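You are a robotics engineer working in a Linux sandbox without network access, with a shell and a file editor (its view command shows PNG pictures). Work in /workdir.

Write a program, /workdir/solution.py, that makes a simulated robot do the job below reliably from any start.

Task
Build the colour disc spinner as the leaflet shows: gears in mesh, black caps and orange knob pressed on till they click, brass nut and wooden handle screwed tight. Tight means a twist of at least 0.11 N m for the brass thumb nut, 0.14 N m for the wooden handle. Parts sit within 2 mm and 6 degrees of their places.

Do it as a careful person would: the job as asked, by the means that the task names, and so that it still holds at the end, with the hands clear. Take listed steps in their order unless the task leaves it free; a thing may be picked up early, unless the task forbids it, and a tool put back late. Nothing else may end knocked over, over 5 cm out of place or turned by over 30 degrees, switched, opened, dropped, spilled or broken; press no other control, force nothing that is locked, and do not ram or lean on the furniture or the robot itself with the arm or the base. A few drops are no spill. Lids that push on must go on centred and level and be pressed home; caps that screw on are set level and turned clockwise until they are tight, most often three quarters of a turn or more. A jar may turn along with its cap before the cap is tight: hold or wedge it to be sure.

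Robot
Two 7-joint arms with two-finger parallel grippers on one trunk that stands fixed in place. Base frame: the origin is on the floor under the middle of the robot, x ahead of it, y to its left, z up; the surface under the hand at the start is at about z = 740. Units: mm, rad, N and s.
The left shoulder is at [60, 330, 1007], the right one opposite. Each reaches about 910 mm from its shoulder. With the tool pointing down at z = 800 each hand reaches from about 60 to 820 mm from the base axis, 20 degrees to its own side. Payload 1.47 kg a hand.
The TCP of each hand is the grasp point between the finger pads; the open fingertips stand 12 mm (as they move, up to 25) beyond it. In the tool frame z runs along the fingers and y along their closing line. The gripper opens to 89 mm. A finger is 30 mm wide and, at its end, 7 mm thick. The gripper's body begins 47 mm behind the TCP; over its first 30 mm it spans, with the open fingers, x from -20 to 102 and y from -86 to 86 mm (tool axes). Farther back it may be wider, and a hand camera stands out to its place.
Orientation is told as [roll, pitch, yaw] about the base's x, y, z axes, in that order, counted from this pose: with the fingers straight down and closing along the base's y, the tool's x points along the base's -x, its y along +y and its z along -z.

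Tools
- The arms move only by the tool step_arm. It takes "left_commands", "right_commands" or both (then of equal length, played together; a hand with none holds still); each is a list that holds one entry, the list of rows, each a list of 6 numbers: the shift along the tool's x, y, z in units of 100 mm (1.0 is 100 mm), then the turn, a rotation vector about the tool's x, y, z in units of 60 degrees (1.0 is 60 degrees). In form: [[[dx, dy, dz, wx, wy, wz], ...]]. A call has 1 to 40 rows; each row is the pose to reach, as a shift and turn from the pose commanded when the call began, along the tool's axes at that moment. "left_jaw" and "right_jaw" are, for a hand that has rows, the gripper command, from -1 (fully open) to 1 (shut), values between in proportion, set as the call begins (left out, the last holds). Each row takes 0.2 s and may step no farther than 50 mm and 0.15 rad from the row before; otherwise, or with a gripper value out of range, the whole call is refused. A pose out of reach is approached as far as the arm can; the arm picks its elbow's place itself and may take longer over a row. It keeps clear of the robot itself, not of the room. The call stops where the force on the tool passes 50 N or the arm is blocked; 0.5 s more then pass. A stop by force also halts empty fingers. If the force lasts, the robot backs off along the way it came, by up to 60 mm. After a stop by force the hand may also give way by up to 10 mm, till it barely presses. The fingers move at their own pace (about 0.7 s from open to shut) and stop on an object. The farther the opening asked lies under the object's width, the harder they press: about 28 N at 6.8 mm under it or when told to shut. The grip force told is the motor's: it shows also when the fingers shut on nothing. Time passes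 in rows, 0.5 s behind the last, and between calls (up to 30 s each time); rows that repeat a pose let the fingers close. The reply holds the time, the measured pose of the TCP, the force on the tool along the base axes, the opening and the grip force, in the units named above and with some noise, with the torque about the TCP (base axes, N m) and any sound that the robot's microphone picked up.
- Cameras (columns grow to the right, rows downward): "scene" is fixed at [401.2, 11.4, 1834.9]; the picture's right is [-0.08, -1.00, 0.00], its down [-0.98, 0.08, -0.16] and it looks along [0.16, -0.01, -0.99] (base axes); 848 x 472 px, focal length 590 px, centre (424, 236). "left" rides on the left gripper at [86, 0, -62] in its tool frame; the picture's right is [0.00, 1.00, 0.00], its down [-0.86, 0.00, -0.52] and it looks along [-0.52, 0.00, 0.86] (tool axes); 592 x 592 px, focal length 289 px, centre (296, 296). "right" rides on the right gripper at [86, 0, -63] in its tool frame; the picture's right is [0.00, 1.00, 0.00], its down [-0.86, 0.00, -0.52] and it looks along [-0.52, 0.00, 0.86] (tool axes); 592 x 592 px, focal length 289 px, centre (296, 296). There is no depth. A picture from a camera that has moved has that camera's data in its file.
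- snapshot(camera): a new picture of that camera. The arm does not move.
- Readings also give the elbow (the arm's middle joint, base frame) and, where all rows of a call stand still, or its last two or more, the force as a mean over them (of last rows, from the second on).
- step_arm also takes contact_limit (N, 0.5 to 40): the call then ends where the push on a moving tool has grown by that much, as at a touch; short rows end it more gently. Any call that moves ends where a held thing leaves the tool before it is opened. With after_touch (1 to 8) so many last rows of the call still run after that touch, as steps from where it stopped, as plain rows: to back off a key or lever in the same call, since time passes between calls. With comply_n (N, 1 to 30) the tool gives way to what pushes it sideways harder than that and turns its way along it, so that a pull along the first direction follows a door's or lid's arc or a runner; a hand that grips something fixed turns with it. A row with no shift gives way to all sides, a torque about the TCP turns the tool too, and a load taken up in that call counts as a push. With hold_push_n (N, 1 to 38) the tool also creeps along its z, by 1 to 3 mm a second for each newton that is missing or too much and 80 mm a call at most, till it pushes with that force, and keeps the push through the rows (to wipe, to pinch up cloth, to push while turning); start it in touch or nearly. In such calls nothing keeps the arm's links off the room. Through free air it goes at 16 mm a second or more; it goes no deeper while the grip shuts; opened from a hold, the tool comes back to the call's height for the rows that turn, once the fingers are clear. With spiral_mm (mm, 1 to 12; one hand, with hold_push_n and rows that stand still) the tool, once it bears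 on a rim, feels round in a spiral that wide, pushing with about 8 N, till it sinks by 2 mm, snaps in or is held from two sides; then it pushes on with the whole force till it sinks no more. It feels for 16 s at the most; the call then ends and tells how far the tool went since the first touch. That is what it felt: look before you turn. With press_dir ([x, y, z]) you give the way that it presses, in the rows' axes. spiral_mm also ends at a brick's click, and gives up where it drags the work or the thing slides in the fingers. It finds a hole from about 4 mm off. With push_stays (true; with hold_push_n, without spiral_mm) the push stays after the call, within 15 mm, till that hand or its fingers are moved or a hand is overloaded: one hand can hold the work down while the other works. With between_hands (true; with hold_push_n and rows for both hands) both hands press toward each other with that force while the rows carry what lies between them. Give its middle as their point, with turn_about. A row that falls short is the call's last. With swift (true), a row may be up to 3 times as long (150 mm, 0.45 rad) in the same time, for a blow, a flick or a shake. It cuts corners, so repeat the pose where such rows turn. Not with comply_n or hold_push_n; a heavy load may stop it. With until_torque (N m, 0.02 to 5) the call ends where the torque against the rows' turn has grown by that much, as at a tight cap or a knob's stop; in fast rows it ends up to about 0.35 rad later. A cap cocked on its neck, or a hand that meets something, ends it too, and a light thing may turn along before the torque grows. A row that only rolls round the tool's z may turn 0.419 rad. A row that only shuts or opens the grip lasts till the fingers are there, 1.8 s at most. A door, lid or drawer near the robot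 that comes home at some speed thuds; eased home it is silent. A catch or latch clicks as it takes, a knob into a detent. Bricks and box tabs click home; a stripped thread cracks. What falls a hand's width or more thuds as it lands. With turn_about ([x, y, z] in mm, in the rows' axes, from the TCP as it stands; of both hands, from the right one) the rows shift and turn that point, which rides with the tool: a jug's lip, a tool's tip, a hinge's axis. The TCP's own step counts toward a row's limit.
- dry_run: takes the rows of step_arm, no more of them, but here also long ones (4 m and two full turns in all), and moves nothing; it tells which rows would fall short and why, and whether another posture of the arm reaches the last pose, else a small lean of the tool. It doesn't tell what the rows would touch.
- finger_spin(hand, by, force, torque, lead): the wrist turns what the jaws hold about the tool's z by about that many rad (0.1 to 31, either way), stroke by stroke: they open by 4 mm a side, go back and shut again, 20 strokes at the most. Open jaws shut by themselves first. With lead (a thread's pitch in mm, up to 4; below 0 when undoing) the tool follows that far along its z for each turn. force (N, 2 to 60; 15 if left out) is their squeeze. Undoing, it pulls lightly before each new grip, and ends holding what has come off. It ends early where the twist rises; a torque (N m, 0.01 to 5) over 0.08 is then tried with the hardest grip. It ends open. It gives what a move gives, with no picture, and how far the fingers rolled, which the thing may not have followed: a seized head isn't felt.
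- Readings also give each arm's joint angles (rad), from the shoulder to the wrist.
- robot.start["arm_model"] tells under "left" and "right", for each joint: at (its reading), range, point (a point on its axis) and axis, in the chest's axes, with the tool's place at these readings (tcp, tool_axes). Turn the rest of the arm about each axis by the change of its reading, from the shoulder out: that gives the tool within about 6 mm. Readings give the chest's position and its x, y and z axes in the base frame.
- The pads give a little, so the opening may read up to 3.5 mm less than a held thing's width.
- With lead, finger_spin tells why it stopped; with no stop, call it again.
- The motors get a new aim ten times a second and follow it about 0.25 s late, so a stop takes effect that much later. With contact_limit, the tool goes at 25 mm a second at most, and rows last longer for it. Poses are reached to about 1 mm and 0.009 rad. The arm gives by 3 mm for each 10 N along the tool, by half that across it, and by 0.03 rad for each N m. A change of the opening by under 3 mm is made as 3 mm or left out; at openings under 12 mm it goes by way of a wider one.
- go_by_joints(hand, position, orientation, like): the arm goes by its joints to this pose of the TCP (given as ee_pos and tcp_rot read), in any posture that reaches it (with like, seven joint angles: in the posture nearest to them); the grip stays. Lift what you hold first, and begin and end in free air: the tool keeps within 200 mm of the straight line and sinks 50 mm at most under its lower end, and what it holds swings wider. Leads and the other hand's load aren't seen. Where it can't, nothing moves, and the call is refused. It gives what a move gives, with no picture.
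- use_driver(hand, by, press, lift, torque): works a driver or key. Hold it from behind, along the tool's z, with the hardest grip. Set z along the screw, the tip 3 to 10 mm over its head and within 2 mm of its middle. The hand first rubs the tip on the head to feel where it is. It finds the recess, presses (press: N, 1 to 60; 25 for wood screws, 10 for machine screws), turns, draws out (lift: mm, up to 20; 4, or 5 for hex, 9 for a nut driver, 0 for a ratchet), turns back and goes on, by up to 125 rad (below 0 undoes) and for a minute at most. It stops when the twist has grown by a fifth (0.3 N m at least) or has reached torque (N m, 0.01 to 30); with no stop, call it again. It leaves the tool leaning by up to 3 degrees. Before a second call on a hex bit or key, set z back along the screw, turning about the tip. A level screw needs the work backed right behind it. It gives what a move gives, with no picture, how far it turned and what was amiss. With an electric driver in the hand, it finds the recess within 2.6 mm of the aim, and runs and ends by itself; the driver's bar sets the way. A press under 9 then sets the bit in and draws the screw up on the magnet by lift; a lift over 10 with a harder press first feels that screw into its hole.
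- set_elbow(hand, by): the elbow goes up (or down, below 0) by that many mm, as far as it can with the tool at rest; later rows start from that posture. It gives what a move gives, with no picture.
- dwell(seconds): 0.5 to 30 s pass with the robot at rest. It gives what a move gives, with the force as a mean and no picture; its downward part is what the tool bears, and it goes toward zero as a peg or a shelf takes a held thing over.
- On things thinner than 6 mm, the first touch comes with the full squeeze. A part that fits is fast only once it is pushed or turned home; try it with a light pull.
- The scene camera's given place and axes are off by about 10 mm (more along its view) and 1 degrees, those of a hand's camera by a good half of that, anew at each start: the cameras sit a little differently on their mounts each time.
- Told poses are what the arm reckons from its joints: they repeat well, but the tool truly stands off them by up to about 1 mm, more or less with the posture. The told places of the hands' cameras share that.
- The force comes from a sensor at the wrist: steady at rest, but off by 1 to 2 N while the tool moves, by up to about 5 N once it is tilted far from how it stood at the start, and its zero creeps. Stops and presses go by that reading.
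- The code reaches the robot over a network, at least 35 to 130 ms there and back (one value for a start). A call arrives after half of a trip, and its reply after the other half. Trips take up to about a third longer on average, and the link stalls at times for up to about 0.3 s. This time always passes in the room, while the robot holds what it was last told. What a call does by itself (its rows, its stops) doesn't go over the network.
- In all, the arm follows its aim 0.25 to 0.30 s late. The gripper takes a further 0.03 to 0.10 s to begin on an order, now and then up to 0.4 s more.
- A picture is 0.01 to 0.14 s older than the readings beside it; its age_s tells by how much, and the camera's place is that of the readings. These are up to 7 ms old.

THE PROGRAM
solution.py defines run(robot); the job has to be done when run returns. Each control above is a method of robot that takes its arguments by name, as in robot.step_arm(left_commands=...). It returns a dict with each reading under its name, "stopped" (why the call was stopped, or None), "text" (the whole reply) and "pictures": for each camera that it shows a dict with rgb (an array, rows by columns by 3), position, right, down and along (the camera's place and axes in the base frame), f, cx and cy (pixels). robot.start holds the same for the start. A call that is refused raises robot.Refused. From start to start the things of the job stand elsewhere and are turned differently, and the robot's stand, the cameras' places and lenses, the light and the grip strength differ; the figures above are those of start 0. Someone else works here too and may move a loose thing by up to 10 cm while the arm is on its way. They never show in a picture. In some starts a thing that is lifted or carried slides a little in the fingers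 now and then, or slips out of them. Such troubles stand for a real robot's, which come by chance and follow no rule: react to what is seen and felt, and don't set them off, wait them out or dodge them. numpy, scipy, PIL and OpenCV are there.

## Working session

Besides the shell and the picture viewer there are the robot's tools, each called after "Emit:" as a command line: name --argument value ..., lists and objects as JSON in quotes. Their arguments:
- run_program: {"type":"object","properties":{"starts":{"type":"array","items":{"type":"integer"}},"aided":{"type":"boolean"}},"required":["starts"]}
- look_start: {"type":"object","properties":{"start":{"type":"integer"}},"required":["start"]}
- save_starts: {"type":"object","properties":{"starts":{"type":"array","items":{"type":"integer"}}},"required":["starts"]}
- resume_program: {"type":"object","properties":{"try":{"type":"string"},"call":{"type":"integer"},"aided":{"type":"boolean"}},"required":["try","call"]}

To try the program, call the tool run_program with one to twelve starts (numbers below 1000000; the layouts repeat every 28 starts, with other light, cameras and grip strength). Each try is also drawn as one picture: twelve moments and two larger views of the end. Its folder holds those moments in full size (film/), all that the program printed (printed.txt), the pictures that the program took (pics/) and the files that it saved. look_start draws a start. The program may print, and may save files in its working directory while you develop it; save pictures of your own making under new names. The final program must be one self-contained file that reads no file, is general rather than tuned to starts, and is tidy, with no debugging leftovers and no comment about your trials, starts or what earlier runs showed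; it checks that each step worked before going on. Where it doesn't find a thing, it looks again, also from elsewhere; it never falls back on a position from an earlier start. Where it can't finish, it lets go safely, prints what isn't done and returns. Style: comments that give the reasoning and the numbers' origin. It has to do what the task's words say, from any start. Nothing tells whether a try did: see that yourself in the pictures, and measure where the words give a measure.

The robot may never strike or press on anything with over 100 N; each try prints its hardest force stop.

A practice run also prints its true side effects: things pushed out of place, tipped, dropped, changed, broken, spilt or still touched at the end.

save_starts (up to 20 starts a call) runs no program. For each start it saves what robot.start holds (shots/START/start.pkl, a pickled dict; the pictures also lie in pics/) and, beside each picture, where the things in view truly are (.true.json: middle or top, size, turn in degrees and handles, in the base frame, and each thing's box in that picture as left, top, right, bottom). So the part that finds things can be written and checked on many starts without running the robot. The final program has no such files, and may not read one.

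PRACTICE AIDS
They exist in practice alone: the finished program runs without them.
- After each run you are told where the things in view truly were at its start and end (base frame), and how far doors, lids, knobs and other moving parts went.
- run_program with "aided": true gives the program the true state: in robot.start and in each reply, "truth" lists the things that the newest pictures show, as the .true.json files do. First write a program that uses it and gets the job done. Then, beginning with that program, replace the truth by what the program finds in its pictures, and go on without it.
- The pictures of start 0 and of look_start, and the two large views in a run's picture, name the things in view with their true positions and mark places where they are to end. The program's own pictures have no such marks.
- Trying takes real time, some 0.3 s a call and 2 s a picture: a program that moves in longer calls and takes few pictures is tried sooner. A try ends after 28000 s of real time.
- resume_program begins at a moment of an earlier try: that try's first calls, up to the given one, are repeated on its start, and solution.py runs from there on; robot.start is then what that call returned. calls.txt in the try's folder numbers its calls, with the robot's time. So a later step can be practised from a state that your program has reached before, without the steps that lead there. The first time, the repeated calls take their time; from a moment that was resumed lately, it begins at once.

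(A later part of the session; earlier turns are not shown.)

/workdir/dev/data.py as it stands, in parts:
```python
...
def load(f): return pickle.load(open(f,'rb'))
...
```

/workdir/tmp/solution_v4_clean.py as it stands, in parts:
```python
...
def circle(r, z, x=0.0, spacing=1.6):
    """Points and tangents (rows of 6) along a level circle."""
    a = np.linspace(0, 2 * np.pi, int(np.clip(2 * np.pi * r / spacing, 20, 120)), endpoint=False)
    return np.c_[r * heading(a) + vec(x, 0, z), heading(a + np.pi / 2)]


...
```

```bash
cd /workdir; ls runs/034_start215; ls runs/034_start215/pics | head -60; head -70 runs/034_start215/calls.txt | cut -c1-150
```

```text
calls.txt
film
film.png
pics
printed.txt
solution.py
000_left.json
000_left.png
000_right.json
000_right.png
000_scene.json
000_scene.png
009_left.json
009_left.png
011_left.json
011_left.png
014_left.json
014_left.png
016_left.json
016_left.png
018_left.json
018_left.png
021_left.json
021_left.png
023_left.json
023_left.png
026_left.json
026_left.png
030_left.json
030_left.png
035_right.json
035_right.png
037_right.json
037_right.png
040_right.json
040_right.png
042_right.json
042_right.png
044_right.json
044_right.png
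047_right.json
047_right.png
050_right.json
050_right.png
053_right.json
053_right.png
056_right.json
056_right.png
067_right.json
067_right.png
070_right.json
070_right.png
074_right.json
074_right.png
082_left.json
082_left.png
084_left.json
084_left.png
087_left.json
087_left.png
089_left.json
089_left.png
091_left.json
091_left.png
093_left.json
093_left.png
1 1.1 s go_by_joints
2 3.0 s go_by_joints
3 8.9 s step_arm
4 9.9 s step_arm
5 15.7 s step_arm
6 17.7 s step_arm
7 17.8 s snapshot
8 19.6 s step_arm
9 19.7 s snapshot
10 21.4 s step_arm
11 21.5 s snapshot
12 23.7 s step_arm
13 23.8 s snapshot
14 25.6 s step_arm
15 25.6 s snapshot
16 27.2 s step_arm
17 27.3 s snapshot
18 29.4 s step_arm
19 29.4 s snapshot
20 30.5 s step_arm
21 31.4 s step_arm
22 31.5 s snapshot
23 32.5 s step_arm
24 33.3 s step_arm
25 33.4 s snapshot
26 35.9 s step_arm
27 37.5 s go_by_joints
28 39.8 s step_arm
29 39.8 s snapshot
30 41.6 s step_arm
31 41.7 s snapshot
32 43.7 s step_arm
33 43.8 s snapshot
34 45.6 s step_arm
35 45.6 s snapshot
36 47.4 s step_arm
37 47.5 s snapshot
38 49.5 s step_arm
39 49.6 s snapshot
40 50.6 s step_arm
41 51.4 s step_arm
42 51.5 s snapshot
43 52.7 s step_arm
44 53.5 s step_arm
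45 53.6 s snapshot
46 88.0 s step_arm
47 88.1 s snapshot
48 89.0 s step_arm
49 91.4 s step_arm
50 92.9 s step_arm
51 94.7 s step_arm
52 98.5 s step_arm
53 102.0 s step_arm
54 103.2 s step_arm
55 105.0 s step_arm
56 105.1 s snapshot
57 108.5 s step_arm
58 108.5 s snapshot
59 114.5 s step_arm
60 116.5 s step_arm
61 116.6 s snapshot
62 122.8 s step_arm
63 128.7 s step_arm
64 131.3 s step_arm
65 133.5 s go_by_joints
66 135.9 s step_arm
67 136.0 s snapshot
68 137.8 s step_arm
69 137.9 s snapshot
70 139.5 s step_arm
```

View /workdir/runs/034_start210/film.png

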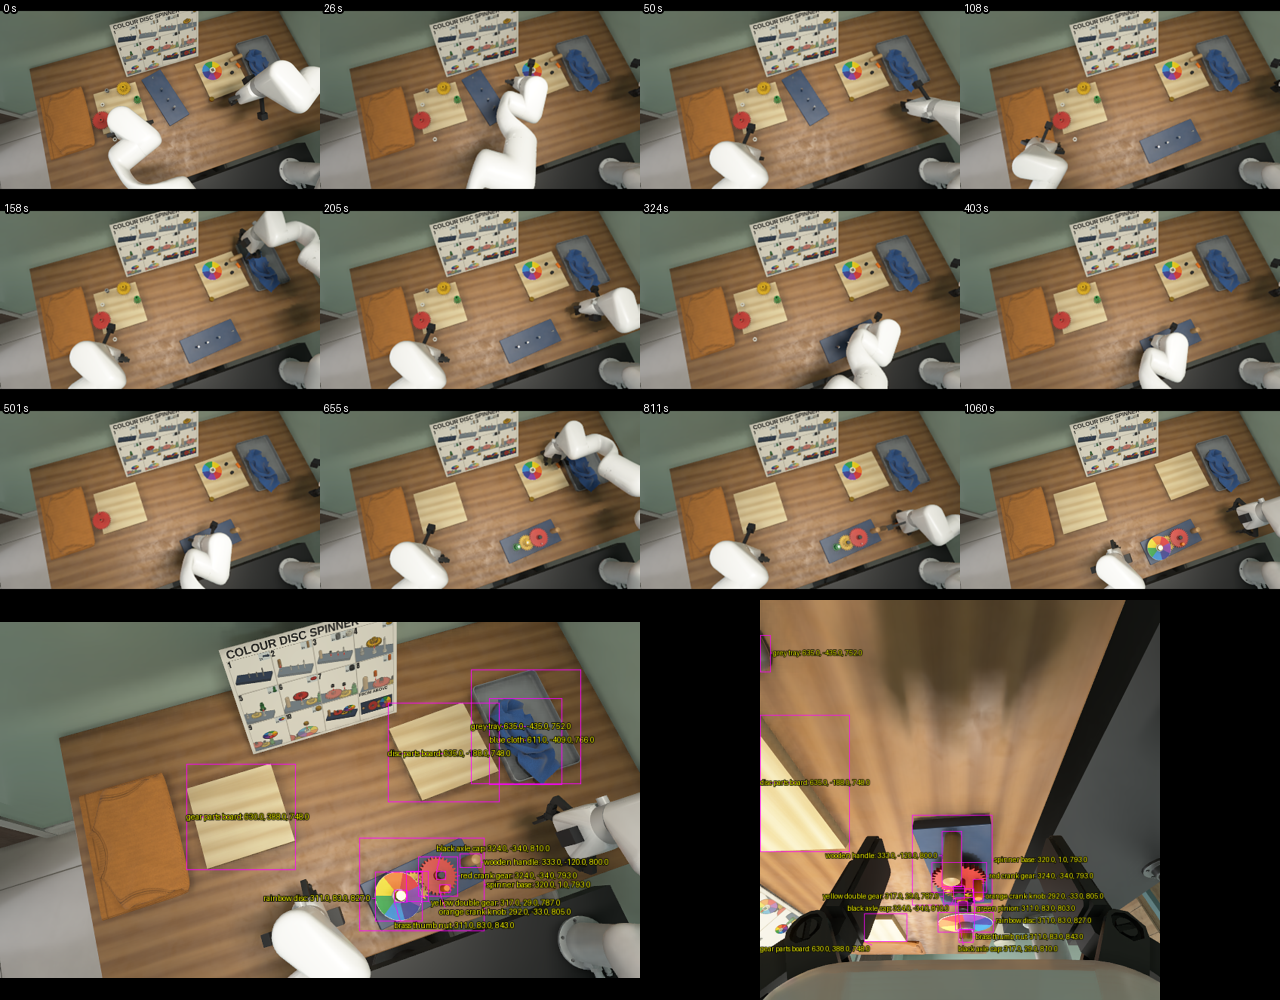

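```bash
cd /workdir; cat > tmp/m1.py <<'EOF'
import sys,json,glob,numpy as np,cv2
def sheet(run,spot,out,lo,hi):
    ims=[]
    for f in sorted(glob.glob(f'runs/{run}/pics/*.json')):
        n=int(f.split('/')[-1][:3])
        if not lo<=n<=hi or 'scene' in f or 'true' in f: continue
        d=json.load(open(f)); 
        p=np.array(d['position']); v=np.array(spot)-p
        z=v@np.array(d['along']); 
        if z<=0: continue
        u=d['cx']+d['f']*(v@np.array(d['right']))/z; w=d['cy']+d['f']*(v@np.array(d['down']))/z
        if not(0<u<592 and 0<w<592) or z>330: continue
        im=cv2.imread(f[:-5]+'.png'); cv2.circle(im,(int(u),int(w)),30,(255,0,255),1)
        cv2.putText(im,str(n),(10,30),0,1,(0,0,255),2); ims.append(cv2.resize(im,(400,400)))
    print(len(ims)); ims=ims[:12]
    while len(ims)%4: ims.append(0*ims[0])
    cv2.imwrite(out,np.vstack([np.hstack(ims[i:i+4]) for i in range(0,len(ims),4)]))
sheet('034_start215',(553,-449,769),'tmp/a.png',0,125)
sheet('034_start211',(556,401,750),'tmp/b.png',0,190)
EOF
cat runs/034_start215/pics/009_left.json | head -30 | tr -d '\n '; echo; python3 tmp/m1.py
```

```text
{"position":[602.2,619.5,1020.4],"right":[-0.0038,-1.0,-0.0026],"down":[-0.987,0.0034,0.1603],"along":[-0.1603,0.0033,-0.987],"f":289.2,"cx":296.0,"cy":296.0,"age_s":0.095}
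13
18
```

View /workdir/tmp/a.png

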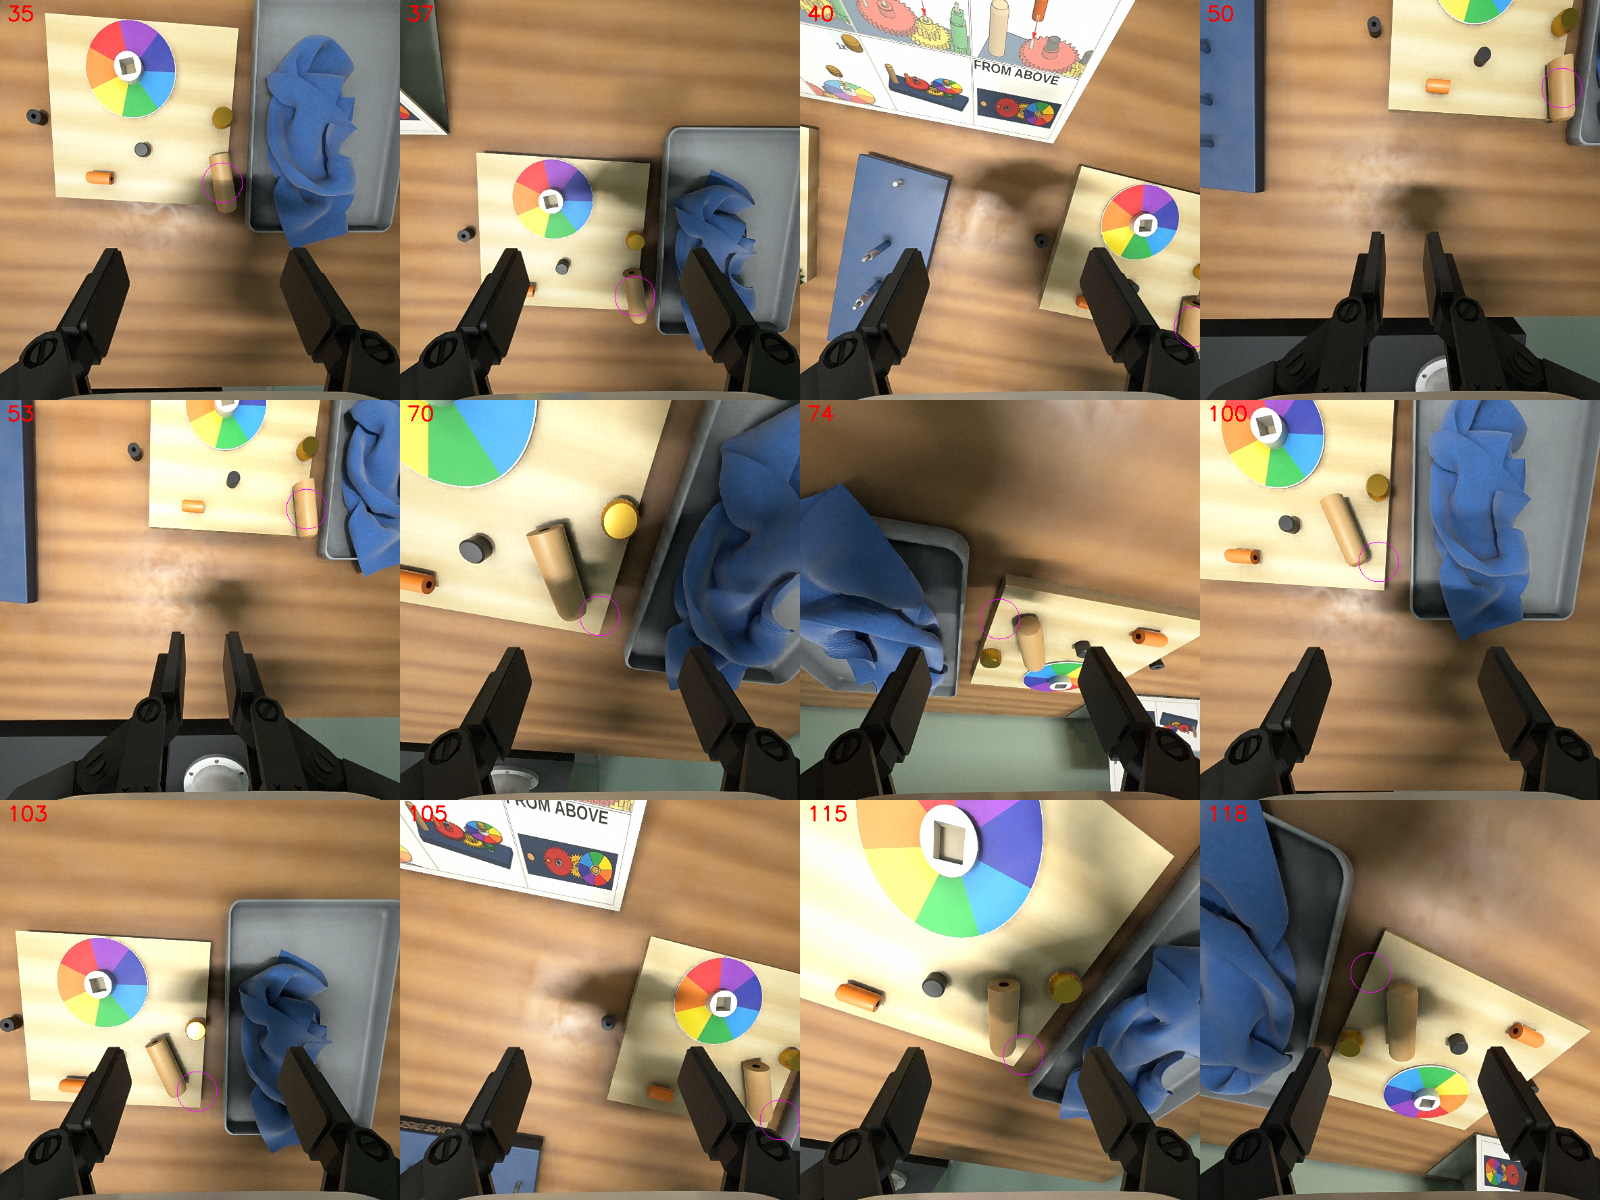

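View /workdir/tmp/b.png

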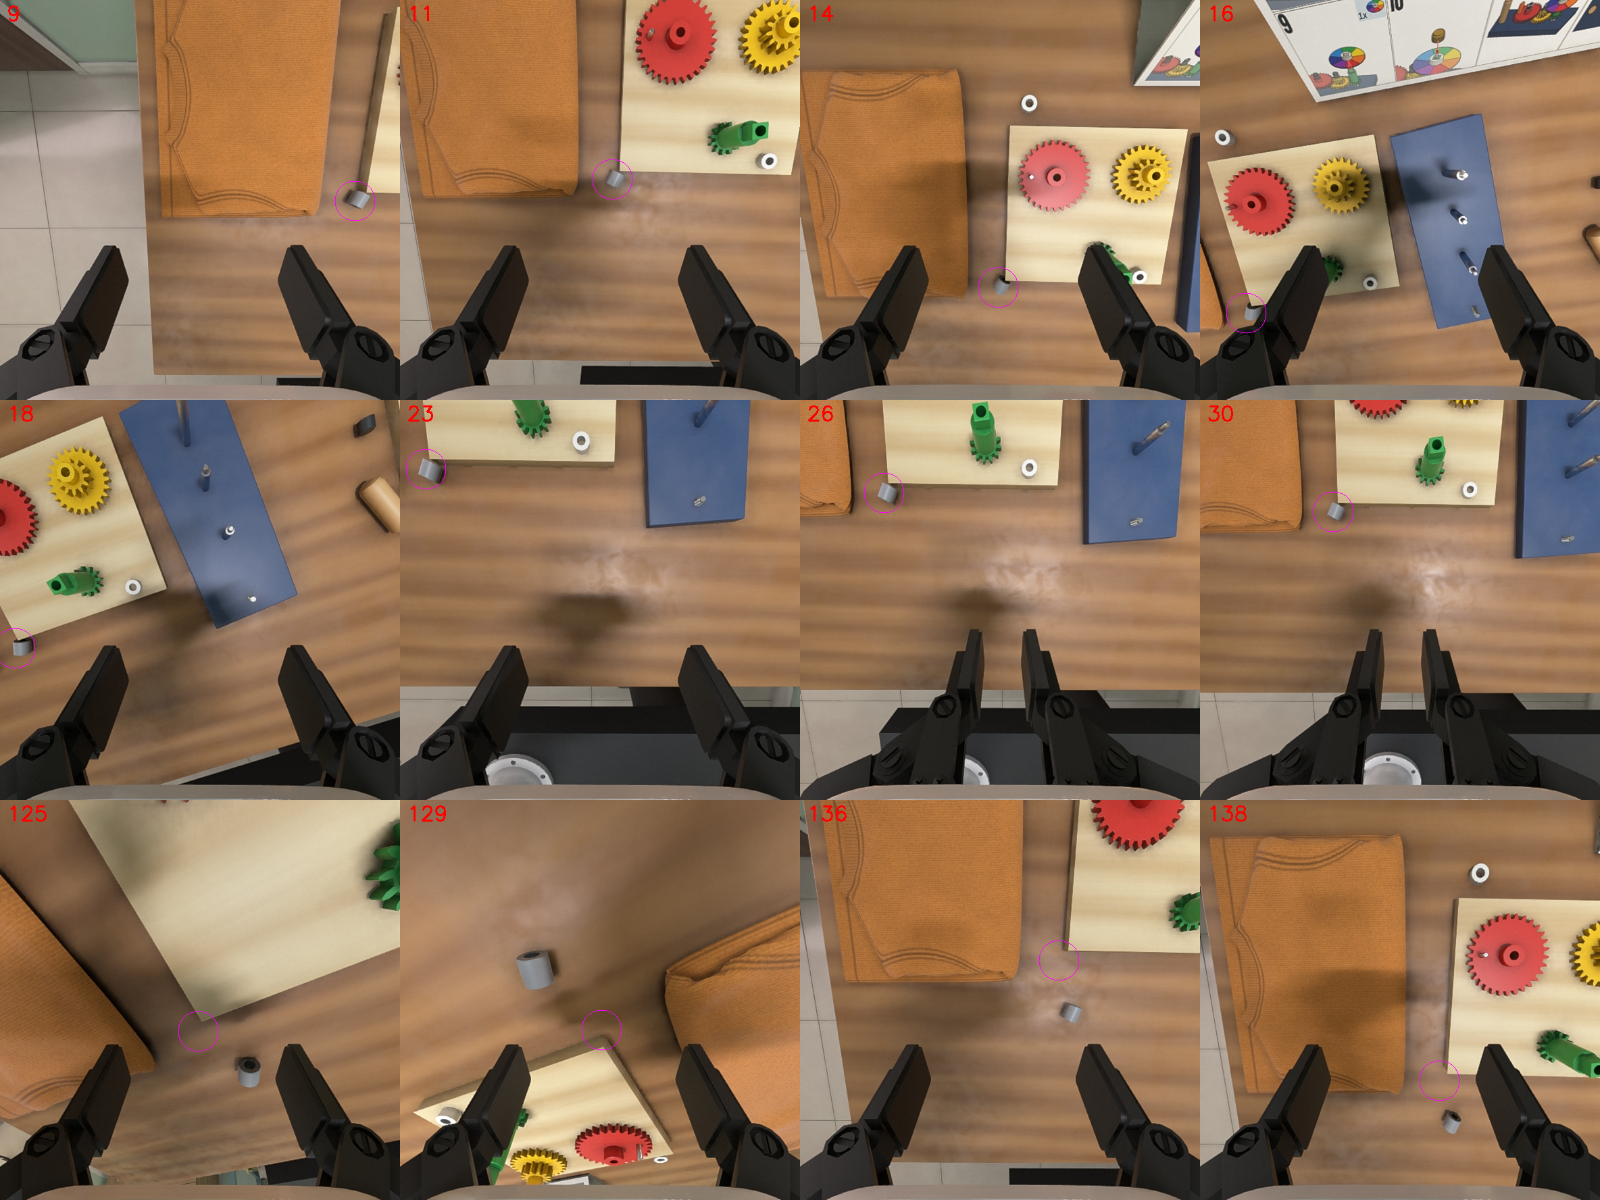

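Emit:
run_program --starts '[218,219,220,221,222,223,224,225,226]'

```text
start 218: the program ran to its end; ended at 1089 s after 414 calls; force stops 0; side effects: none; picture: runs/035_start218/film.png
truly, at the start (base frame, mm): spinner base middle [545.0, -72.0, 793.0], turned -156.0 degrees; short white spacer middle [522.0, 259.0, 761.0], turned 112.0 degrees; short white spacer middle [749.0, 179.0, 750.0], turned -78.0 degrees; tall grey spacer middle [540.0, 219.0, 766.0], turned -27.0 degrees; yellow double gear middle [680.0, 144.0, 771.0], turned -87.0 degrees; green pinion middle [571.0, 124.0, 787.0], turned -87.0 degrees; red crank gear middle [741.0, 272.0, 765.0], turned -89.0 degrees; rainbow disc middle [687.0, -317.0, 763.0], turned -97.0 degrees; black axle cap middle [731.0, -431.0, 763.0], turned -55.0 degrees; black axle cap middle [637.0, -457.0, 763.0], turned 128.0 degrees; orange crank knob middle [540.0, -316.0, 764.0], turned -139.0 degrees; brass thumb nut middle [530.0, -372.0, 763.0], turned -174.0 degrees; wooden handle middle [573.0, -438.0, 769.0], turned 154.0 degrees; disc parts board middle [642.0, -351.0, 748.0], turned -97.0 degrees; gear parts board middle [627.0, 202.0, 748.0], turned -87.0 degrees
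truly, at the end (base frame, mm): spinner base middle [384.0, 0.0, 793.0], turned 90.0 degrees; short white spacer middle [385.0, 82.0, 767.0], turned -179.0 degrees; yellow double gear middle [384.0, 28.0, 787.0], turned -122.0 degrees; green pinion middle [385.0, 82.0, 803.0], turned -119.0 degrees; red crank gear middle [384.0, -35.0, 793.0], turned 175.0 degrees; rainbow disc middle [385.0, 82.0, 827.0], turned -29.0 degrees; black axle cap middle [385.0, 28.0, 810.0], turned 38.0 degrees; black axle cap middle [384.0, -35.0, 810.0], turned -150.0 degrees; orange crank knob middle [416.0, -37.0, 805.0], turned 134.0 degrees; brass thumb nut middle [385.0, 83.0, 843.0], turned 98.0 degrees; wooden handle middle [384.0, -122.0, 800.0], turned 88.0 degrees; gear parts board middle [627.0, 202.0, 748.0], turned -87.0 degrees; disc parts board middle [642.0, -351.0, 748.0], turned -97.0 degrees; orange t-shirt middle [645.0, 455.0, 746.0], its own corners (two of the hem, then the upper outer ends) [[811.0, 579.0, 742.0], [478.0, 579.0, 742.0], [576.0, 476.0, 745.0], [713.0, 472.0, 745.0]], the middle of its top edge [645.0, 555.0, 746.0], 49% lying open; blue cloth middle [611.0, -608.0, 766.0], its own corners [[733.0, -605.0, 745.0], [626.0, -645.0, 745.0], [490.0, -635.0, 764.0], [623.0, -615.0, 792.0]], 20% lying open
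wooden handle on the stud: it catches 15 mm over its place
wooden handle on the stud: it catches 15 mm over its place
The spinner is built.

start 219: the program ran to its end; ended at 1043 s after 418 calls; force stops 0; side effects: none; picture: runs/035_start219/film.png
truly, at the start (base frame, mm): spinner base middle [670.0, -50.0, 793.0], turned -90.0 degrees; short white spacer middle [673.0, 306.0, 761.0], turned 172.0 degrees; short white spacer middle [605.0, 282.0, 750.0], turned 97.0 degrees; tall grey spacer middle [715.0, 197.0, 766.0], turned -84.0 degrees; yellow double gear middle [813.0, 148.0, 771.0], turned -110.0 degrees; green pinion middle [622.0, 181.0, 787.0], turned -68.0 degrees; red crank gear middle [829.0, 283.0, 767.0], turned 106.0 degrees; rainbow disc middle [770.0, -298.0, 763.0], turned -90.0 degrees; black axle cap middle [663.0, -328.0, 763.0], turned 140.0 degrees; black axle cap middle [625.0, -309.0, 763.0], turned -160.0 degrees; orange crank knob middle [782.0, -390.0, 764.0], turned -118.0 degrees; brass thumb nut middle [635.0, -224.0, 763.0], turned 180.0 degrees; wooden handle middle [587.0, -435.0, 753.0], turned -176.0 degrees; gear parts board middle [733.0, 268.0, 748.0], turned -97.0 degrees; orange t-shirt middle [745.0, 505.0, 746.0], its own corners (two of the hem, then the upper outer ends) [[911.0, 629.0, 742.0], [578.0, 629.0, 742.0], [676.0, 526.0, 745.0], [813.0, 522.0, 745.0]], the middle of its top edge [745.0, 605.0, 746.0], 49% lying open
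truly, at the end (base frame, mm): spinner base middle [398.0, -1.0, 793.0], turned 90.0 degrees; short white spacer middle [398.0, 81.0, 767.0], turned 168.0 degrees; yellow double gear middle [399.0, 27.0, 787.0], turned 78.0 degrees; green pinion middle [398.0, 81.0, 803.0], turned -151.0 degrees; red crank gear middle [399.0, -36.0, 793.0], turned -2.0 degrees; rainbow disc middle [398.0, 81.0, 827.0], turned 30.0 degrees; black axle cap middle [398.0, 27.0, 810.0], turned -141.0 degrees; black axle cap middle [399.0, -36.0, 810.0], turned -65.0 degrees; orange crank knob middle [367.0, -35.0, 805.0], turned 25.0 degrees; brass thumb nut middle [398.0, 81.0, 843.0], turned -87.0 degrees; wooden handle middle [399.0, -123.0, 800.0], turned 77.0 degrees; gear parts board middle [733.0, 268.0, 748.0], turned -97.0 degrees; disc parts board middle [730.0, -338.0, 748.0], turned -90.0 degrees; blue cloth middle [711.0, -558.0, 766.0], its own corners [[833.0, -555.0, 745.0], [726.0, -595.0, 745.0], [590.0, -585.0, 764.0], [723.0, -565.0, 792.0]], 20% lying open; orange t-shirt middle [745.0, 505.0, 746.0], its own corners (two of the hem, then the upper outer ends) [[911.0, 629.0, 742.0], [578.0, 629.0, 742.0], [676.0, 526.0, 745.0], [813.0, 522.0, 745.0]], the middle of its top edge [745.0, 605.0, 746.0], 49% lying open
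The spinner is built.

start 220: the program ran to its end; ended at 986 s after 377 calls; force stops 0; side effects: none; picture: runs/035_start220/film.png
truly, at the start (base frame, mm): spinner base middle [639.0, 168.0, 793.0], turned 1.0 degrees; short white spacer middle [799.0, 336.0, 750.0], turned 105.0 degrees; short white spacer middle [565.0, 348.0, 761.0], turned -89.0 degrees; tall grey spacer middle [610.0, 346.0, 766.0], turned 18.0 degrees; yellow double gear middle [693.0, 336.0, 771.0], turned 86.0 degrees; green pinion middle [606.0, 289.0, 787.0], turned 160.0 degrees; red crank gear middle [702.0, 455.0, 767.0], turned -81.0 degrees; rainbow disc middle [675.0, -74.0, 763.0], turned -170.0 degrees; black axle cap middle [696.0, -185.0, 763.0], turned 34.0 degrees; black axle cap middle [584.0, -128.0, 763.0], turned 88.0 degrees; orange crank knob middle [644.0, -177.0, 764.0], turned 64.0 degrees; brass thumb nut middle [704.0, -252.0, 763.0], turned -94.0 degrees; wooden handle middle [790.0, -190.0, 769.0], turned 118.0 degrees; disc parts board middle [683.0, -141.0, 748.0], turned -84.0 degrees
truly, at the end (base frame, mm): spinner base middle [400.0, 0.0, 793.0], turned 90.0 degrees; short white spacer middle [400.0, 82.0, 767.0], turned 160.0 degrees; yellow double gear middle [400.0, 28.0, 787.0], turned 2.0 degrees; green pinion middle [400.0, 82.0, 803.0], turned 172.0 degrees; red crank gear middle [399.0, -35.0, 793.0], turned -174.0 degrees; rainbow disc middle [401.0, 82.0, 827.0], turned -98.0 degrees; black axle cap middle [400.0, 28.0, 810.0], turned 157.0 degrees; black axle cap middle [399.0, -35.0, 810.0], turned 169.0 degrees; orange crank knob middle [431.0, -32.0, 805.0], turned 146.0 degrees; brass thumb nut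 middle [400.0, 82.0, 843.0], turned -60.0 degrees; wooden handle middle [399.0, -122.0, 800.0], turned -170.0 degrees; blue cloth middle [661.0, -408.0, 766.0], its own corners [[783.0, -405.0, 745.0], [675.0, -445.0, 745.0], [540.0, -435.0, 764.0], [673.0, -415.0, 792.0]], 20% lying open; gear parts board middle [667.0, 394.0, 748.0], turned -81.0 degrees; disc parts board middle [683.0, -141.0, 748.0], turned -84.0 degrees; grey tray middle [685.0, -435.0, 752.0], turned -180.0 degrees
The spinner is built.

start 221: the program ran to its end; ended at 984 s after 388 calls; force stops 0; side effects: none; picture: runs/035_start221/film.png
truly, at the start (base frame, mm): spinner base middle [610.0, -48.0, 793.0], turned 20.0 degrees; short white spacer middle [633.0, 163.0, 761.0], turned 70.0 degrees; short white spacer middle [678.0, 158.0, 761.0], turned 127.0 degrees; tall grey spacer middle [654.0, 272.0, 766.0], turned -64.0 degrees; yellow double gear middle [744.0, 215.0, 771.0], turned 97.0 degrees; green pinion middle [516.0, 247.0, 756.0], turned -93.0 degrees; red crank gear middle [735.0, 321.0, 767.0], turned -87.0 degrees; rainbow disc middle [749.0, -249.0, 763.0], turned 1.0 degrees; black axle cap middle [487.0, -212.0, 749.0], turned -55.0 degrees; black axle cap middle [588.0, -376.0, 763.0], turned -110.0 degrees; orange crank knob middle [558.0, -302.0, 748.0], turned 14.0 degrees; brass thumb nut middle [582.0, -432.0, 763.0], turned -78.0 degrees; wooden handle middle [747.0, -384.0, 769.0], turned -117.0 degrees; orange t-shirt middle [695.0, 505.0, 746.0], its own corners (two of the hem, then the upper outer ends) [[861.0, 629.0, 742.0], [528.0, 629.0, 742.0], [626.0, 526.0, 745.0], [763.0, 522.0, 745.0]], the middle of its top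 edge [695.0, 605.0, 746.0], 49% lying open
truly, at the end (base frame, mm): spinner base middle [399.0, 0.0, 793.0], turned 91.0 degrees; short white spacer middle [398.0, 83.0, 767.0], turned 65.0 degrees; yellow double gear middle [399.0, 29.0, 787.0], turned 37.0 degrees; green pinion middle [398.0, 83.0, 803.0], turned 21.0 degrees; red crank gear middle [399.0, -35.0, 793.0], turned 3.0 degrees; rainbow disc middle [398.0, 82.0, 827.0], turned 111.0 degrees; black axle cap middle [399.0, -35.0, 810.0], turned 141.0 degrees; black axle cap middle [398.0, 29.0, 810.0], turned -47.0 degrees; orange crank knob middle [367.0, -36.0, 805.0], turned 70.0 degrees; brass thumb nut middle [398.0, 83.0, 843.0], turned -35.0 degrees; wooden handle middle [400.0, -122.0, 800.0], turned -173.0 degrees; disc parts board middle [680.0, -338.0, 748.0], turned -90.0 degrees; gear parts board middle [693.0, 263.0, 748.0], turned -87.0 degrees; orange t-shirt middle [695.0, 505.0, 746.0], its own corners (two of the hem, then the upper outer ends) [[861.0, 629.0, 742.0], [528.0, 629.0, 742.0], [626.0, 526.0, 745.0], [763.0, 522.0, 745.0]], the middle of its top edge [695.0, 605.0, 746.0], 49% lying open; blue cloth middle [661.0, -558.0, 766.0], its own corners [[783.0, -555.0, 745.0], [676.0, -595.0, 745.0], [540.0, -585.0, 764.0], [673.0, -565.0, 792.0]], 20% lying open
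The spinner is built.

start 222: the program ran to its end; ended at 953 s after 360 calls; force stops 0; side effects: none; picture: runs/035_start222/film.png
truly, at the start (base frame, mm): spinner base middle [630.0, -67.0, 793.0], turned -153.0 degrees; short white spacer middle [647.0, 239.0, 761.0], turned -94.0 degrees; short white spacer middle [667.0, 188.0, 761.0], turned 53.0 degrees; tall grey spacer middle [544.0, 270.0, 750.0], turned 120.0 degrees; yellow double gear middle [575.0, 209.0, 771.0], turned -85.0 degrees; green pinion middle [610.0, 125.0, 787.0], turned 122.0 degrees; red crank gear middle [761.0, 264.0, 767.0], turned -149.0 degrees; rainbow disc middle [702.0, -367.0, 763.0], turned 13.0 degrees; black axle cap middle [583.0, -372.0, 763.0], turned 150.0 degrees; black axle cap middle [690.0, -501.0, 763.0], turned 111.0 degrees; orange crank knob middle [584.0, -498.0, 764.0], turned -135.0 degrees; brass thumb nut middle [644.0, -487.0, 763.0], turned -100.0 degrees; wooden handle middle [579.0, -429.0, 769.0], turned -54.0 degrees; disc parts board middle [677.0, -388.0, 748.0], turned -85.0 degrees; gear parts board middle [684.0, 208.0, 748.0], turned -87.0 degrees; blue cloth middle [661.0, -608.0, 766.0], its own corners [[783.0, -605.0, 745.0], [676.0, -645.0, 745.0], [540.0, -635.0, 764.0], [673.0, -615.0, 792.0]], 20% lying open
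truly, at the end (base frame, mm): spinner base middle [399.0, 0.0, 793.0], turned 90.0 degrees; short white spacer middle [399.0, 83.0, 767.0], turned 42.0 degrees; yellow double gear middle [399.0, 28.0, 787.0], turned -157.0 degrees; green pinion middle [399.0, 83.0, 803.0], turned -168.0 degrees; red crank gear middle [399.0, -35.0, 793.0], turned 178.0 degrees; rainbow disc middle [399.0, 82.0, 827.0], turned 12.0 degrees; black axle cap middle [399.0, -35.0, 810.0], turned -54.0 degrees; black axle cap middle [399.0, 28.0, 810.0], turned -132.0 degrees; orange crank knob middle [431.0, -36.0, 805.0], turned -108.0 degrees; brass thumb nut middle [398.0, 83.0, 843.0], turned -20.0 degrees; wooden handle middle [400.0, -122.0, 800.0], turned -59.0 degrees; gear parts board middle [684.0, 208.0, 748.0], turned -87.0 degrees; disc parts board middle [677.0, -388.0, 748.0], turned -85.0 degrees; orange t-shirt middle [695.0, 455.0, 746.0], its own corners (two of the hem, then the upper outer ends) [[861.0, 579.0, 742.0], [528.0, 579.0, 742.0], [626.0, 476.0, 745.0], [763.0, 472.0, 745.0]], the middle of its top edge [695.0, 555.0, 746.0], 49% lying open
The spinner is built.

start 223: the program ran to its end; ended at 1108 s after 427 calls; force stops 0; side effects: none; picture: runs/035_start223/film.png
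truly, at the start (base frame, mm): spinner base middle [581.0, 45.0, 793.0], turned -165.0 degrees; short white spacer middle [735.0, 263.0, 761.0], turned 78.0 degrees; short white spacer middle [514.0, 280.0, 750.0], turned -88.0 degrees; tall grey spacer middle [643.0, 336.0, 766.0], turned 148.0 degrees; yellow double gear middle [697.0, 195.0, 771.0], turned -179.0 degrees; green pinion middle [616.0, 470.0, 760.0], turned 179.0 degrees; red crank gear middle [736.0, 365.0, 767.0], turned -1.0 degrees; rainbow disc middle [670.0, -248.0, 763.0], turned -90.0 degrees; black axle cap middle [559.0, -231.0, 763.0], turned -103.0 degrees; black axle cap middle [588.0, -267.0, 763.0], turned 65.0 degrees; orange crank knob middle [640.0, -402.0, 764.0], turned 85.0 degrees; brass thumb nut middle [630.0, -160.0, 754.0], turned 72.0 degrees; wooden handle middle [537.0, -370.0, 769.0], turned 75.0 degrees; disc parts board middle [630.0, -288.0, 748.0], turned -90.0 degrees; gear parts board middle [637.0, 285.0, 748.0], turned -88.0 degrees
truly, at the end (base frame, mm): spinner base middle [399.0, 0.0, 793.0], turned 90.0 degrees; short white spacer middle [399.0, 82.0, 767.0], turned 58.0 degrees; yellow double gear middle [399.0, 28.0, 787.0], turned -121.0 degrees; green pinion middle [398.0, 82.0, 803.0], turned 4.0 degrees; red crank gear middle [399.0, -35.0, 793.0], turned -18.0 degrees; rainbow disc middle [398.0, 82.0, 827.0], turned 4.0 degrees; black axle cap middle [399.0, -35.0, 810.0], turned -28.0 degrees; black axle cap middle [399.0, 28.0, 810.0], turned 128.0 degrees; orange crank knob middle [369.0, -25.0, 805.0], turned 71.0 degrees; brass thumb nut middle [398.0, 83.0, 843.0], turned -148.0 degrees; wooden handle middle [399.0, -122.0, 800.0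], turned -67.0 degrees; disc parts board middle [630.0, -288.0, 748.0], turned -90.0 degrees; gear parts board middle [637.0, 285.0, 748.0], turned -88.0 degrees; blue cloth middle [611.0, -509.0, 766.0], its own corners [[733.0, -505.0, 745.0], [625.0, -545.0, 745.0], [490.0, -535.0, 764.0], [623.0, -515.0, 792.0]], 20% lying open; grey tray middle [635.0, -535.0, 752.0], turned 180.0 degrees; orange t-shirt middle [645.0, 555.0, 746.0], its own corners (two of the hem, then the upper outer ends) [[811.0, 679.0, 742.0], [479.0, 679.0, 742.0], [576.0, 576.0, 745.0], [714.0, 571.0, 745.0]], the middle of its top edge [645.0, 655.0, 746.0], 49% lying open
black cap on the first axle: it isn't at [ 557. -231.  763.]
The spinner is built.

start 224: the program ran to its end; ended at 1209 s after 488 calls; force stops 0; side effects: none; picture: runs/035_start224/film.png
truly, at the start (base frame, mm): spinner base middle [651.0, -46.0, 793.0], turned 40.0 degrees; short white spacer middle [597.0, 342.0, 761.0], turned -60.0 degrees; short white spacer middle [568.0, 200.0, 745.0], turned 140.0 degrees; tall grey spacer middle [520.0, 277.0, 750.0], turned 112.0 degrees; yellow double gear middle [758.0, 203.0, 771.0], turned -66.0 degrees; green pinion middle [649.0, 213.0, 787.0], turned 38.0 degrees; red crank gear middle [705.0, 328.0, 767.0], turned -5.0 degrees; rainbow disc middle [720.0, -298.0, 763.0], turned -90.0 degrees; black axle cap middle [529.0, -362.0, 749.0], turned -76.0 degrees; black axle cap middle [556.0, -410.0, 749.0], turned -89.0 degrees; orange crank knob middle [734.0, -466.0, 748.0], turned 103.0 degrees; brass thumb nut middle [646.0, -437.0, 763.0], turned 16.0 degrees; wooden handle middle [751.0, -392.0, 769.0], turned 60.0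 degrees; disc parts board middle [680.0, -338.0, 748.0], turned -90.0 degrees; orange t-shirt middle [695.0, 505.0, 746.0], its own corners (two of the hem, then the upper outer ends) [[861.0, 629.0, 742.0], [528.0, 629.0, 742.0], [626.0, 526.0, 745.0], [763.0, 522.0, 745.0]], the middle of its top edge [695.0, 605.0, 746.0], 49% lying open
truly, at the end (base frame, mm): spinner base middle [399.0, 0.0, 793.0], turned 91.0 degrees; short white spacer middle [397.0, 82.0, 767.0], turned -79.0 degrees; yellow double gear middle [398.0, 28.0, 787.0], turned 7.0 degrees; green pinion middle [397.0, 82.0, 803.0], turned 54.0 degrees; red crank gear middle [400.0, -35.0, 793.0], turned -8.0 degrees; rainbow disc middle [397.0, 83.0, 827.0], turned -128.0 degrees; black axle cap middle [399.0, -35.0, 810.0], turned -21.0 degrees; black axle cap middle [398.0, 28.0, 810.0], turned -91.0 degrees; orange crank knob middle [368.0, -30.0, 805.0], turned 27.0 degrees; brass thumb nut middle [397.0, 83.0, 843.0], turned 124.0 degrees; wooden handle middle [401.0, -122.0, 800.0], turned 173.0 degrees; disc parts board middle [680.0, -317.0, 748.0], turned -90.0 degrees; gear parts board middle [695.0, 270.0, 748.0], turned -93.0 degrees; orange t-shirt middle [695.0, 505.0, 746.0], its own corners (two of the hem, then the upper outer ends) [[861.0, 629.0, 742.0], [528.0, 629.0, 742.0], [626.0, 526.0, 745.0], [763.0, 522.0, 745.0]], the middle of its top edge [695.0, 605.0, 746.0], 49% lying open; blue cloth middle [661.0, -558.0, 766.0], its own corners [[783.0, -555.0, 745.0], [676.0, -595.0, 745.0], [540.0, -585.0, 764.0], [673.0, -565.0, 792.0]], 20% lying open
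The spinner is built.

start 225: the program ran to its end; ended at 1334 s after 549 calls; force stops 0; side effects: none; picture: runs/035_start225/film.png
truly, at the start (base frame, mm): spinner base middle [570.0, 54.0, 793.0], turned -152.0 degrees; short white spacer middle [589.0, 449.0, 761.0], turned 9.0 degrees; short white spacer middle [585.0, 409.0, 761.0], turned 36.0 degrees; tall grey spacer middle [538.0, 328.0, 766.0], turned 180.0 degrees; yellow double gear middle [712.0, 250.0, 771.0], turned 65.0 degrees; green pinion middle [558.0, 248.0, 787.0], turned 149.0 degrees; red crank gear middle [718.0, 409.0, 767.0], turned 30.0 degrees; rainbow disc middle [689.0, -172.0, 763.0], turned 88.0 degrees; black axle cap middle [712.0, -290.0, 763.0], turned -45.0 degrees; black axle cap middle [620.0, -307.0, 763.0], turned -79.0 degrees; orange crank knob middle [598.0, -342.0, 764.0], turned -32.0 degrees; brass thumb nut middle [687.0, -334.0, 763.0], turned 104.0 degrees; wooden handle middle [559.0, -262.0, 769.0], turned -154.0 degrees; gear parts board middle [630.0, 338.0, 748.0], turned -90.0 degrees; disc parts board middle [620.0, -249.0, 748.0], turned -89.0 degrees
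truly, at the end (base frame, mm): spinner base middle [368.0, -3.0, 793.0], turned 91.0 degrees; short white spacer middle [366.0, 79.0, 767.0], turned -3.0 degrees; yellow double gear middle [367.0, 25.0, 787.0], turned 106.0 degrees; green pinion middle [366.0, 79.0, 803.0], turned 63.0 degrees; red crank gear middle [369.0, -38.0, 793.0], turned 0.0 degrees; rainbow disc middle [366.0, 79.0, 827.0], turned 63.0 degrees; black axle cap middle [367.0, 25.0, 810.0], turned 49.0 degrees; black axle cap middle [368.0, -38.0, 810.0], turned -72.0 degrees; orange crank knob middle [337.0, -38.0, 805.0], turned 100.0 degrees; brass thumb nut middle [366.0, 80.0, 843.0], turned -32.0 degrees; wooden handle middle [370.0, -125.0, 800.0], turned -170.0 degrees; disc parts board middle [620.0, -249.0, 748.0], turned -89.0 degrees; gear parts board middle [630.0, 338.0, 748.0], turned -90.0 degrees; blue cloth middle [611.0, -459.0, 766.0], its own corners [[733.0, -455.0, 745.0], [625.0, -495.0, 745.0], [490.0, -485.0, 764.0], [623.0, -465.0, 792.0]], 20% lying open; grey tray middle [635.0, -485.0, 752.0], turned 180.0 degrees
orange knob on the crank pin: the right hand was stopped on its way: stopped in row 14 (right hand): the held thing left the tool; the commanded pose is now the measured one
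orange knob on the crank pin: the right hand was stopped on its way: stopped in row 10 (right hand): the held thing left the tool; the commanded pose is now the measured one
brass nut on the long axle: the right hand was stopped on its way: stopped in row 8 (right hand): the held thing left the tool; the commanded pose is now the measured one
The spinner is built.

start 226: the program ran to its end; ended at 1309 s after 561 calls; force stops 0; side effects: none; picture: runs/035_start226/film.png
truly, at the start (base frame, mm): spinner base middle [670.0, -46.0, 793.0], turned 110.0 degrees; short white spacer middle [543.0, 325.0, 745.0], turned 55.0 degrees; short white spacer middle [573.0, 285.0, 761.0], turned 33.0 degrees; tall grey spacer middle [696.0, 185.0, 766.0], turned -117.0 degrees; yellow double gear middle [766.0, 184.0, 771.0], turned 3.0 degrees; green pinion middle [608.0, 155.0, 787.0], turned 45.0 degrees; red crank gear middle [686.0, 344.0, 767.0], turned -93.0 degrees; rainbow disc middle [720.0, -298.0, 763.0], turned -90.0 degrees; black axle cap middle [585.0, -230.0, 763.0], turned -172.0 degrees; black axle cap middle [684.0, -377.0, 763.0], turned -176.0 degrees; orange crank knob middle [777.0, -468.0, 748.0], turned -103.0 degrees; brass thumb nut middle [715.0, -446.0, 763.0], turned -19.0 degrees; wooden handle middle [666.0, -446.0, 769.0], turned 59.0 degrees; gear parts board middle [680.0, 238.0, 748.0], turned -90.0 degrees; disc parts board middle [680.0, -338.0, 748.0], turned -90.0 degrees
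truly, at the end (base frame, mm): spinner base middle [401.0, 0.0, 793.0], turned 90.0 degrees; short white spacer middle [401.0, 83.0, 767.0], turned 33.0 degrees; yellow double gear middle [401.0, 29.0, 787.0], turned -19.0 degrees; green pinion middle [401.0, 83.0, 803.0], turned -48.0 degrees; red crank gear middle [401.0, -35.0, 793.0], turned -12.0 degrees; rainbow disc middle [401.0, 83.0, 827.0], turned -48.0 degrees; black axle cap middle [401.0, -35.0, 810.0], turned -106.0 degrees; black axle cap middle [401.0, 29.0, 810.0], turned -98.0 degrees; orange crank knob middle [370.0, -28.0, 805.0], turned -134.0 degrees; brass thumb nut middle [401.0, 83.0, 843.0], turned 93.0 degrees; wooden handle middle [400.0, -122.0, 800.0], turned -167.0 degrees; gear parts board middle [680.0, 238.0, 748.0], turned -90.0 degrees; disc parts board middle [681.0, -317.0, 748.0], turned -91.0 degrees; orange t-shirt middle [692.0, 511.0, 746.0], its own corners (two of the hem, then the upper outer ends) [[862.0, 629.0, 742.0], [534.0, 637.0, 742.0], [625.0, 535.0, 745.0], [761.0, 524.0, 745.0]], the middle of its top edge [695.0, 610.0, 746.0], 50% lying open; blue cloth middle [661.0, -596.0, 765.0], its own corners [[783.0, -591.0, 745.0], [676.0, -632.0, 745.0], [544.0, -628.0, 760.0], [673.0, -603.0, 793.0]], 19% lying open
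orange knob on the crank pin: the fingers shut to 0 mm instead of 16 mm
orange knob on the crank pin: the fingers shut to 2 mm instead of 16 mm
orange knob on the crank pin: it isn't at [558. 620. 748.]
The spinner is built.
```

View /workdir/runs/035_start226/film.png

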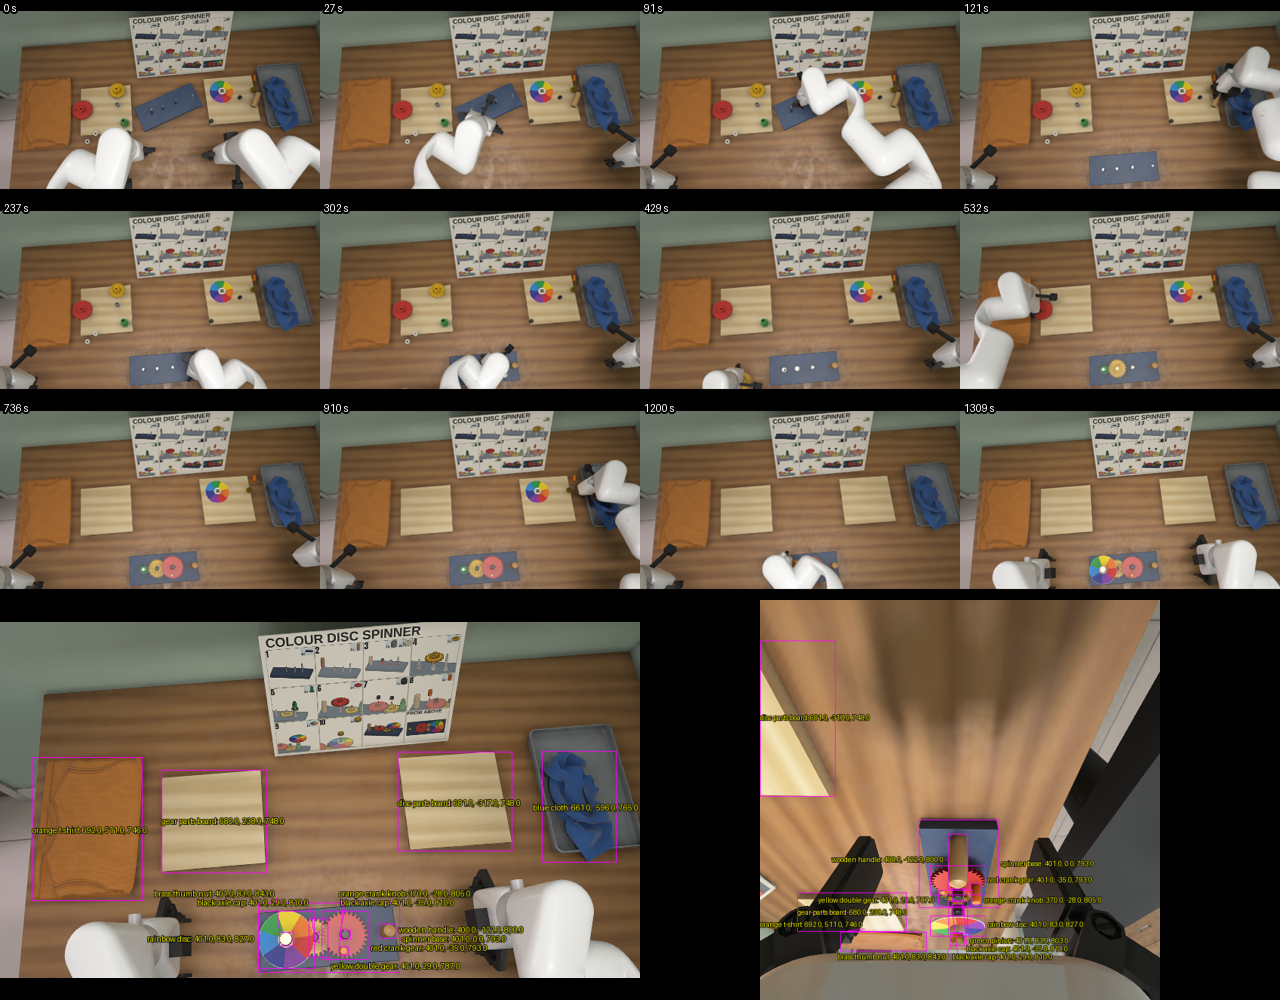

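```bash
cd /workdir; python3 - <<'EOF'
import json,glob,numpy as np
for f in sorted(glob.glob('runs/035_start226/pics/*.json')):
    d=json.load(open(f)); n=f.split('/')[-1][:-5]
    if int(n[:3])<380: continue
    p=np.array(d['position']); a=np.array(d['along'])
    print(n,p.round(),'looks at',(p+a*(750-p[2])/a[2]).round()[:2])
EOF
ls runs/035_start226/pics | wc -l
```

```text
381_left [422. 125. 995.] looks at [383. 125.]
386_right [ 561. -365.  997.] looks at [ 522. -365.]
388_right [ 722. -345.  997.] looks at [ 683. -345.]
390_right [720. -75. 997.] looks at [681. -82.]
392_right [559. -57. 996.] looks at [523. -70.]
394_right [609.  94. 996.] looks at [574.  74.]
396_right [ 422. -126.  995.] looks at [ 383. -126.]
400_left [648. 622. 878.] looks at [570. 619.]
403_left [447. 613. 879.] looks at [524. 617.]
406_left [461. 646. 869.] looks at [556. 620.]
413_left [457. 619. 874.] looks at [532. 620.]
416_left [658. 621. 873.] looks at [583. 621.]
418_left [657. 623. 869.] looks at [585. 620.]
421_left [456. 615. 869.] looks at [528. 619.]
424_left [658. 623. 861.] looks at [561. 619.]
432_left [658. 622. 870.] looks at [585. 620.]
435_left [458. 616. 869.] looks at [530. 618.]
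439_left [ 601.  619. 1020.] looks at [557. 619.]
441_left [ 571.  420. 1021.] looks at [528. 420.]
443_left [ 732.  399. 1021.] looks at [688. 400.]
445_left [ 730.  130. 1022.] looks at [687. 137.]
447_left [ 569.  111. 1020.] looks at [529. 126.]
449_left [ 618.  -39. 1021.] looks at [581. -17.]
451_left [ 431.  180. 1020.] looks at [388. 180.]
455_right [ 571. -420. 1020.] looks at [ 526. -420.]
458_right [ 732. -399. 1021.] looks at [ 687. -399.]
460_right [ 730. -130. 1021.] looks at [ 687. -138.]
462_right [ 569. -112. 1020.] looks at [ 530. -126.]
464_right [ 619.   38. 1021.] looks at [581.  18.]
466_right [ 431. -181. 1021.] looks at [ 387. -180.]
468_right [ 833. -496.  913.] looks at [ 790. -475.]
471_right [ 679. -422.  891.] looks at [ 755. -458.]
481_left [577. 674. 995.] looks at [536. 674.]
483_left [547. 475. 995.] looks at [508. 476.]
485_left [706. 454. 995.] looks at [667. 455.]
487_left [705. 184. 996.] looks at [665. 192.]
489_left [545. 166. 996.] looks at [507. 180.]
491_left [594.  16. 996.] looks at [560.  36.]
493_left [406. 236. 994.] looks at [367. 235.]
497_right [ 547. -475.  996.] looks at [ 506. -474.]
499_right [ 706. -455.  997.] looks at [ 667. -454.]
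501_right [ 704. -186.  997.] looks at [ 665. -193.]
503_right [ 546. -166.  997.] looks at [ 508. -178.]
505_right [594. -16. 995.] looks at [560. -36.]
507_right [ 405. -235.  996.] looks at [ 367. -235.]
510_right [ 838. -483.  892.] looks at [ 798. -473.]
513_right [ 686. -422.  870.] looks at [ 750. -455.]
516_right [ 849. -484.  885.] looks at [ 785. -470.]
526_right [ 353. -212.  870.] looks at [ 365. -283.]
529_right [ 389. -409.  870.] looks at [ 376. -338.]
533_right [ 351. -211.  863.] looks at [ 370. -307.]
543_right [ 407. -167.  879.] looks at [ 378. -239.]
545_right [ 444. -328.  878.] looks at [ 387. -275.]
547_right [ 452. -286.  877.] looks at [ 378. -266.]
554_right [291. -15. 918.] looks at [391. -36.]
564_right [ 774. -188.  912.] looks at [ 723. -272.]
566_right [ 788. -362.  917.] looks at [ 723. -284.]
568_right [ 781. -340.  894.] looks at [ 719. -278.]
574_right [434.  88. 950.] looks at [314.  66.]
581_right [508.  77. 981.] looks at [369.  83.]
583_right [ 782. -352.  883.] looks at [ 728. -410.]
585_right [ 758. -515.  885.] looks at [ 721. -441.]
587_right [ 758. -500.  891.] looks at [ 714. -426.]
594_right [452. 137. 950.] looks at [371.  47.]
606_right [455. 166. 964.] looks at [385.  57.]
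609_left [400. 365. 947.] looks at [401. 194.]
611_right [ 401. -365.  947.] looks at [ 400. -192.]
326
```

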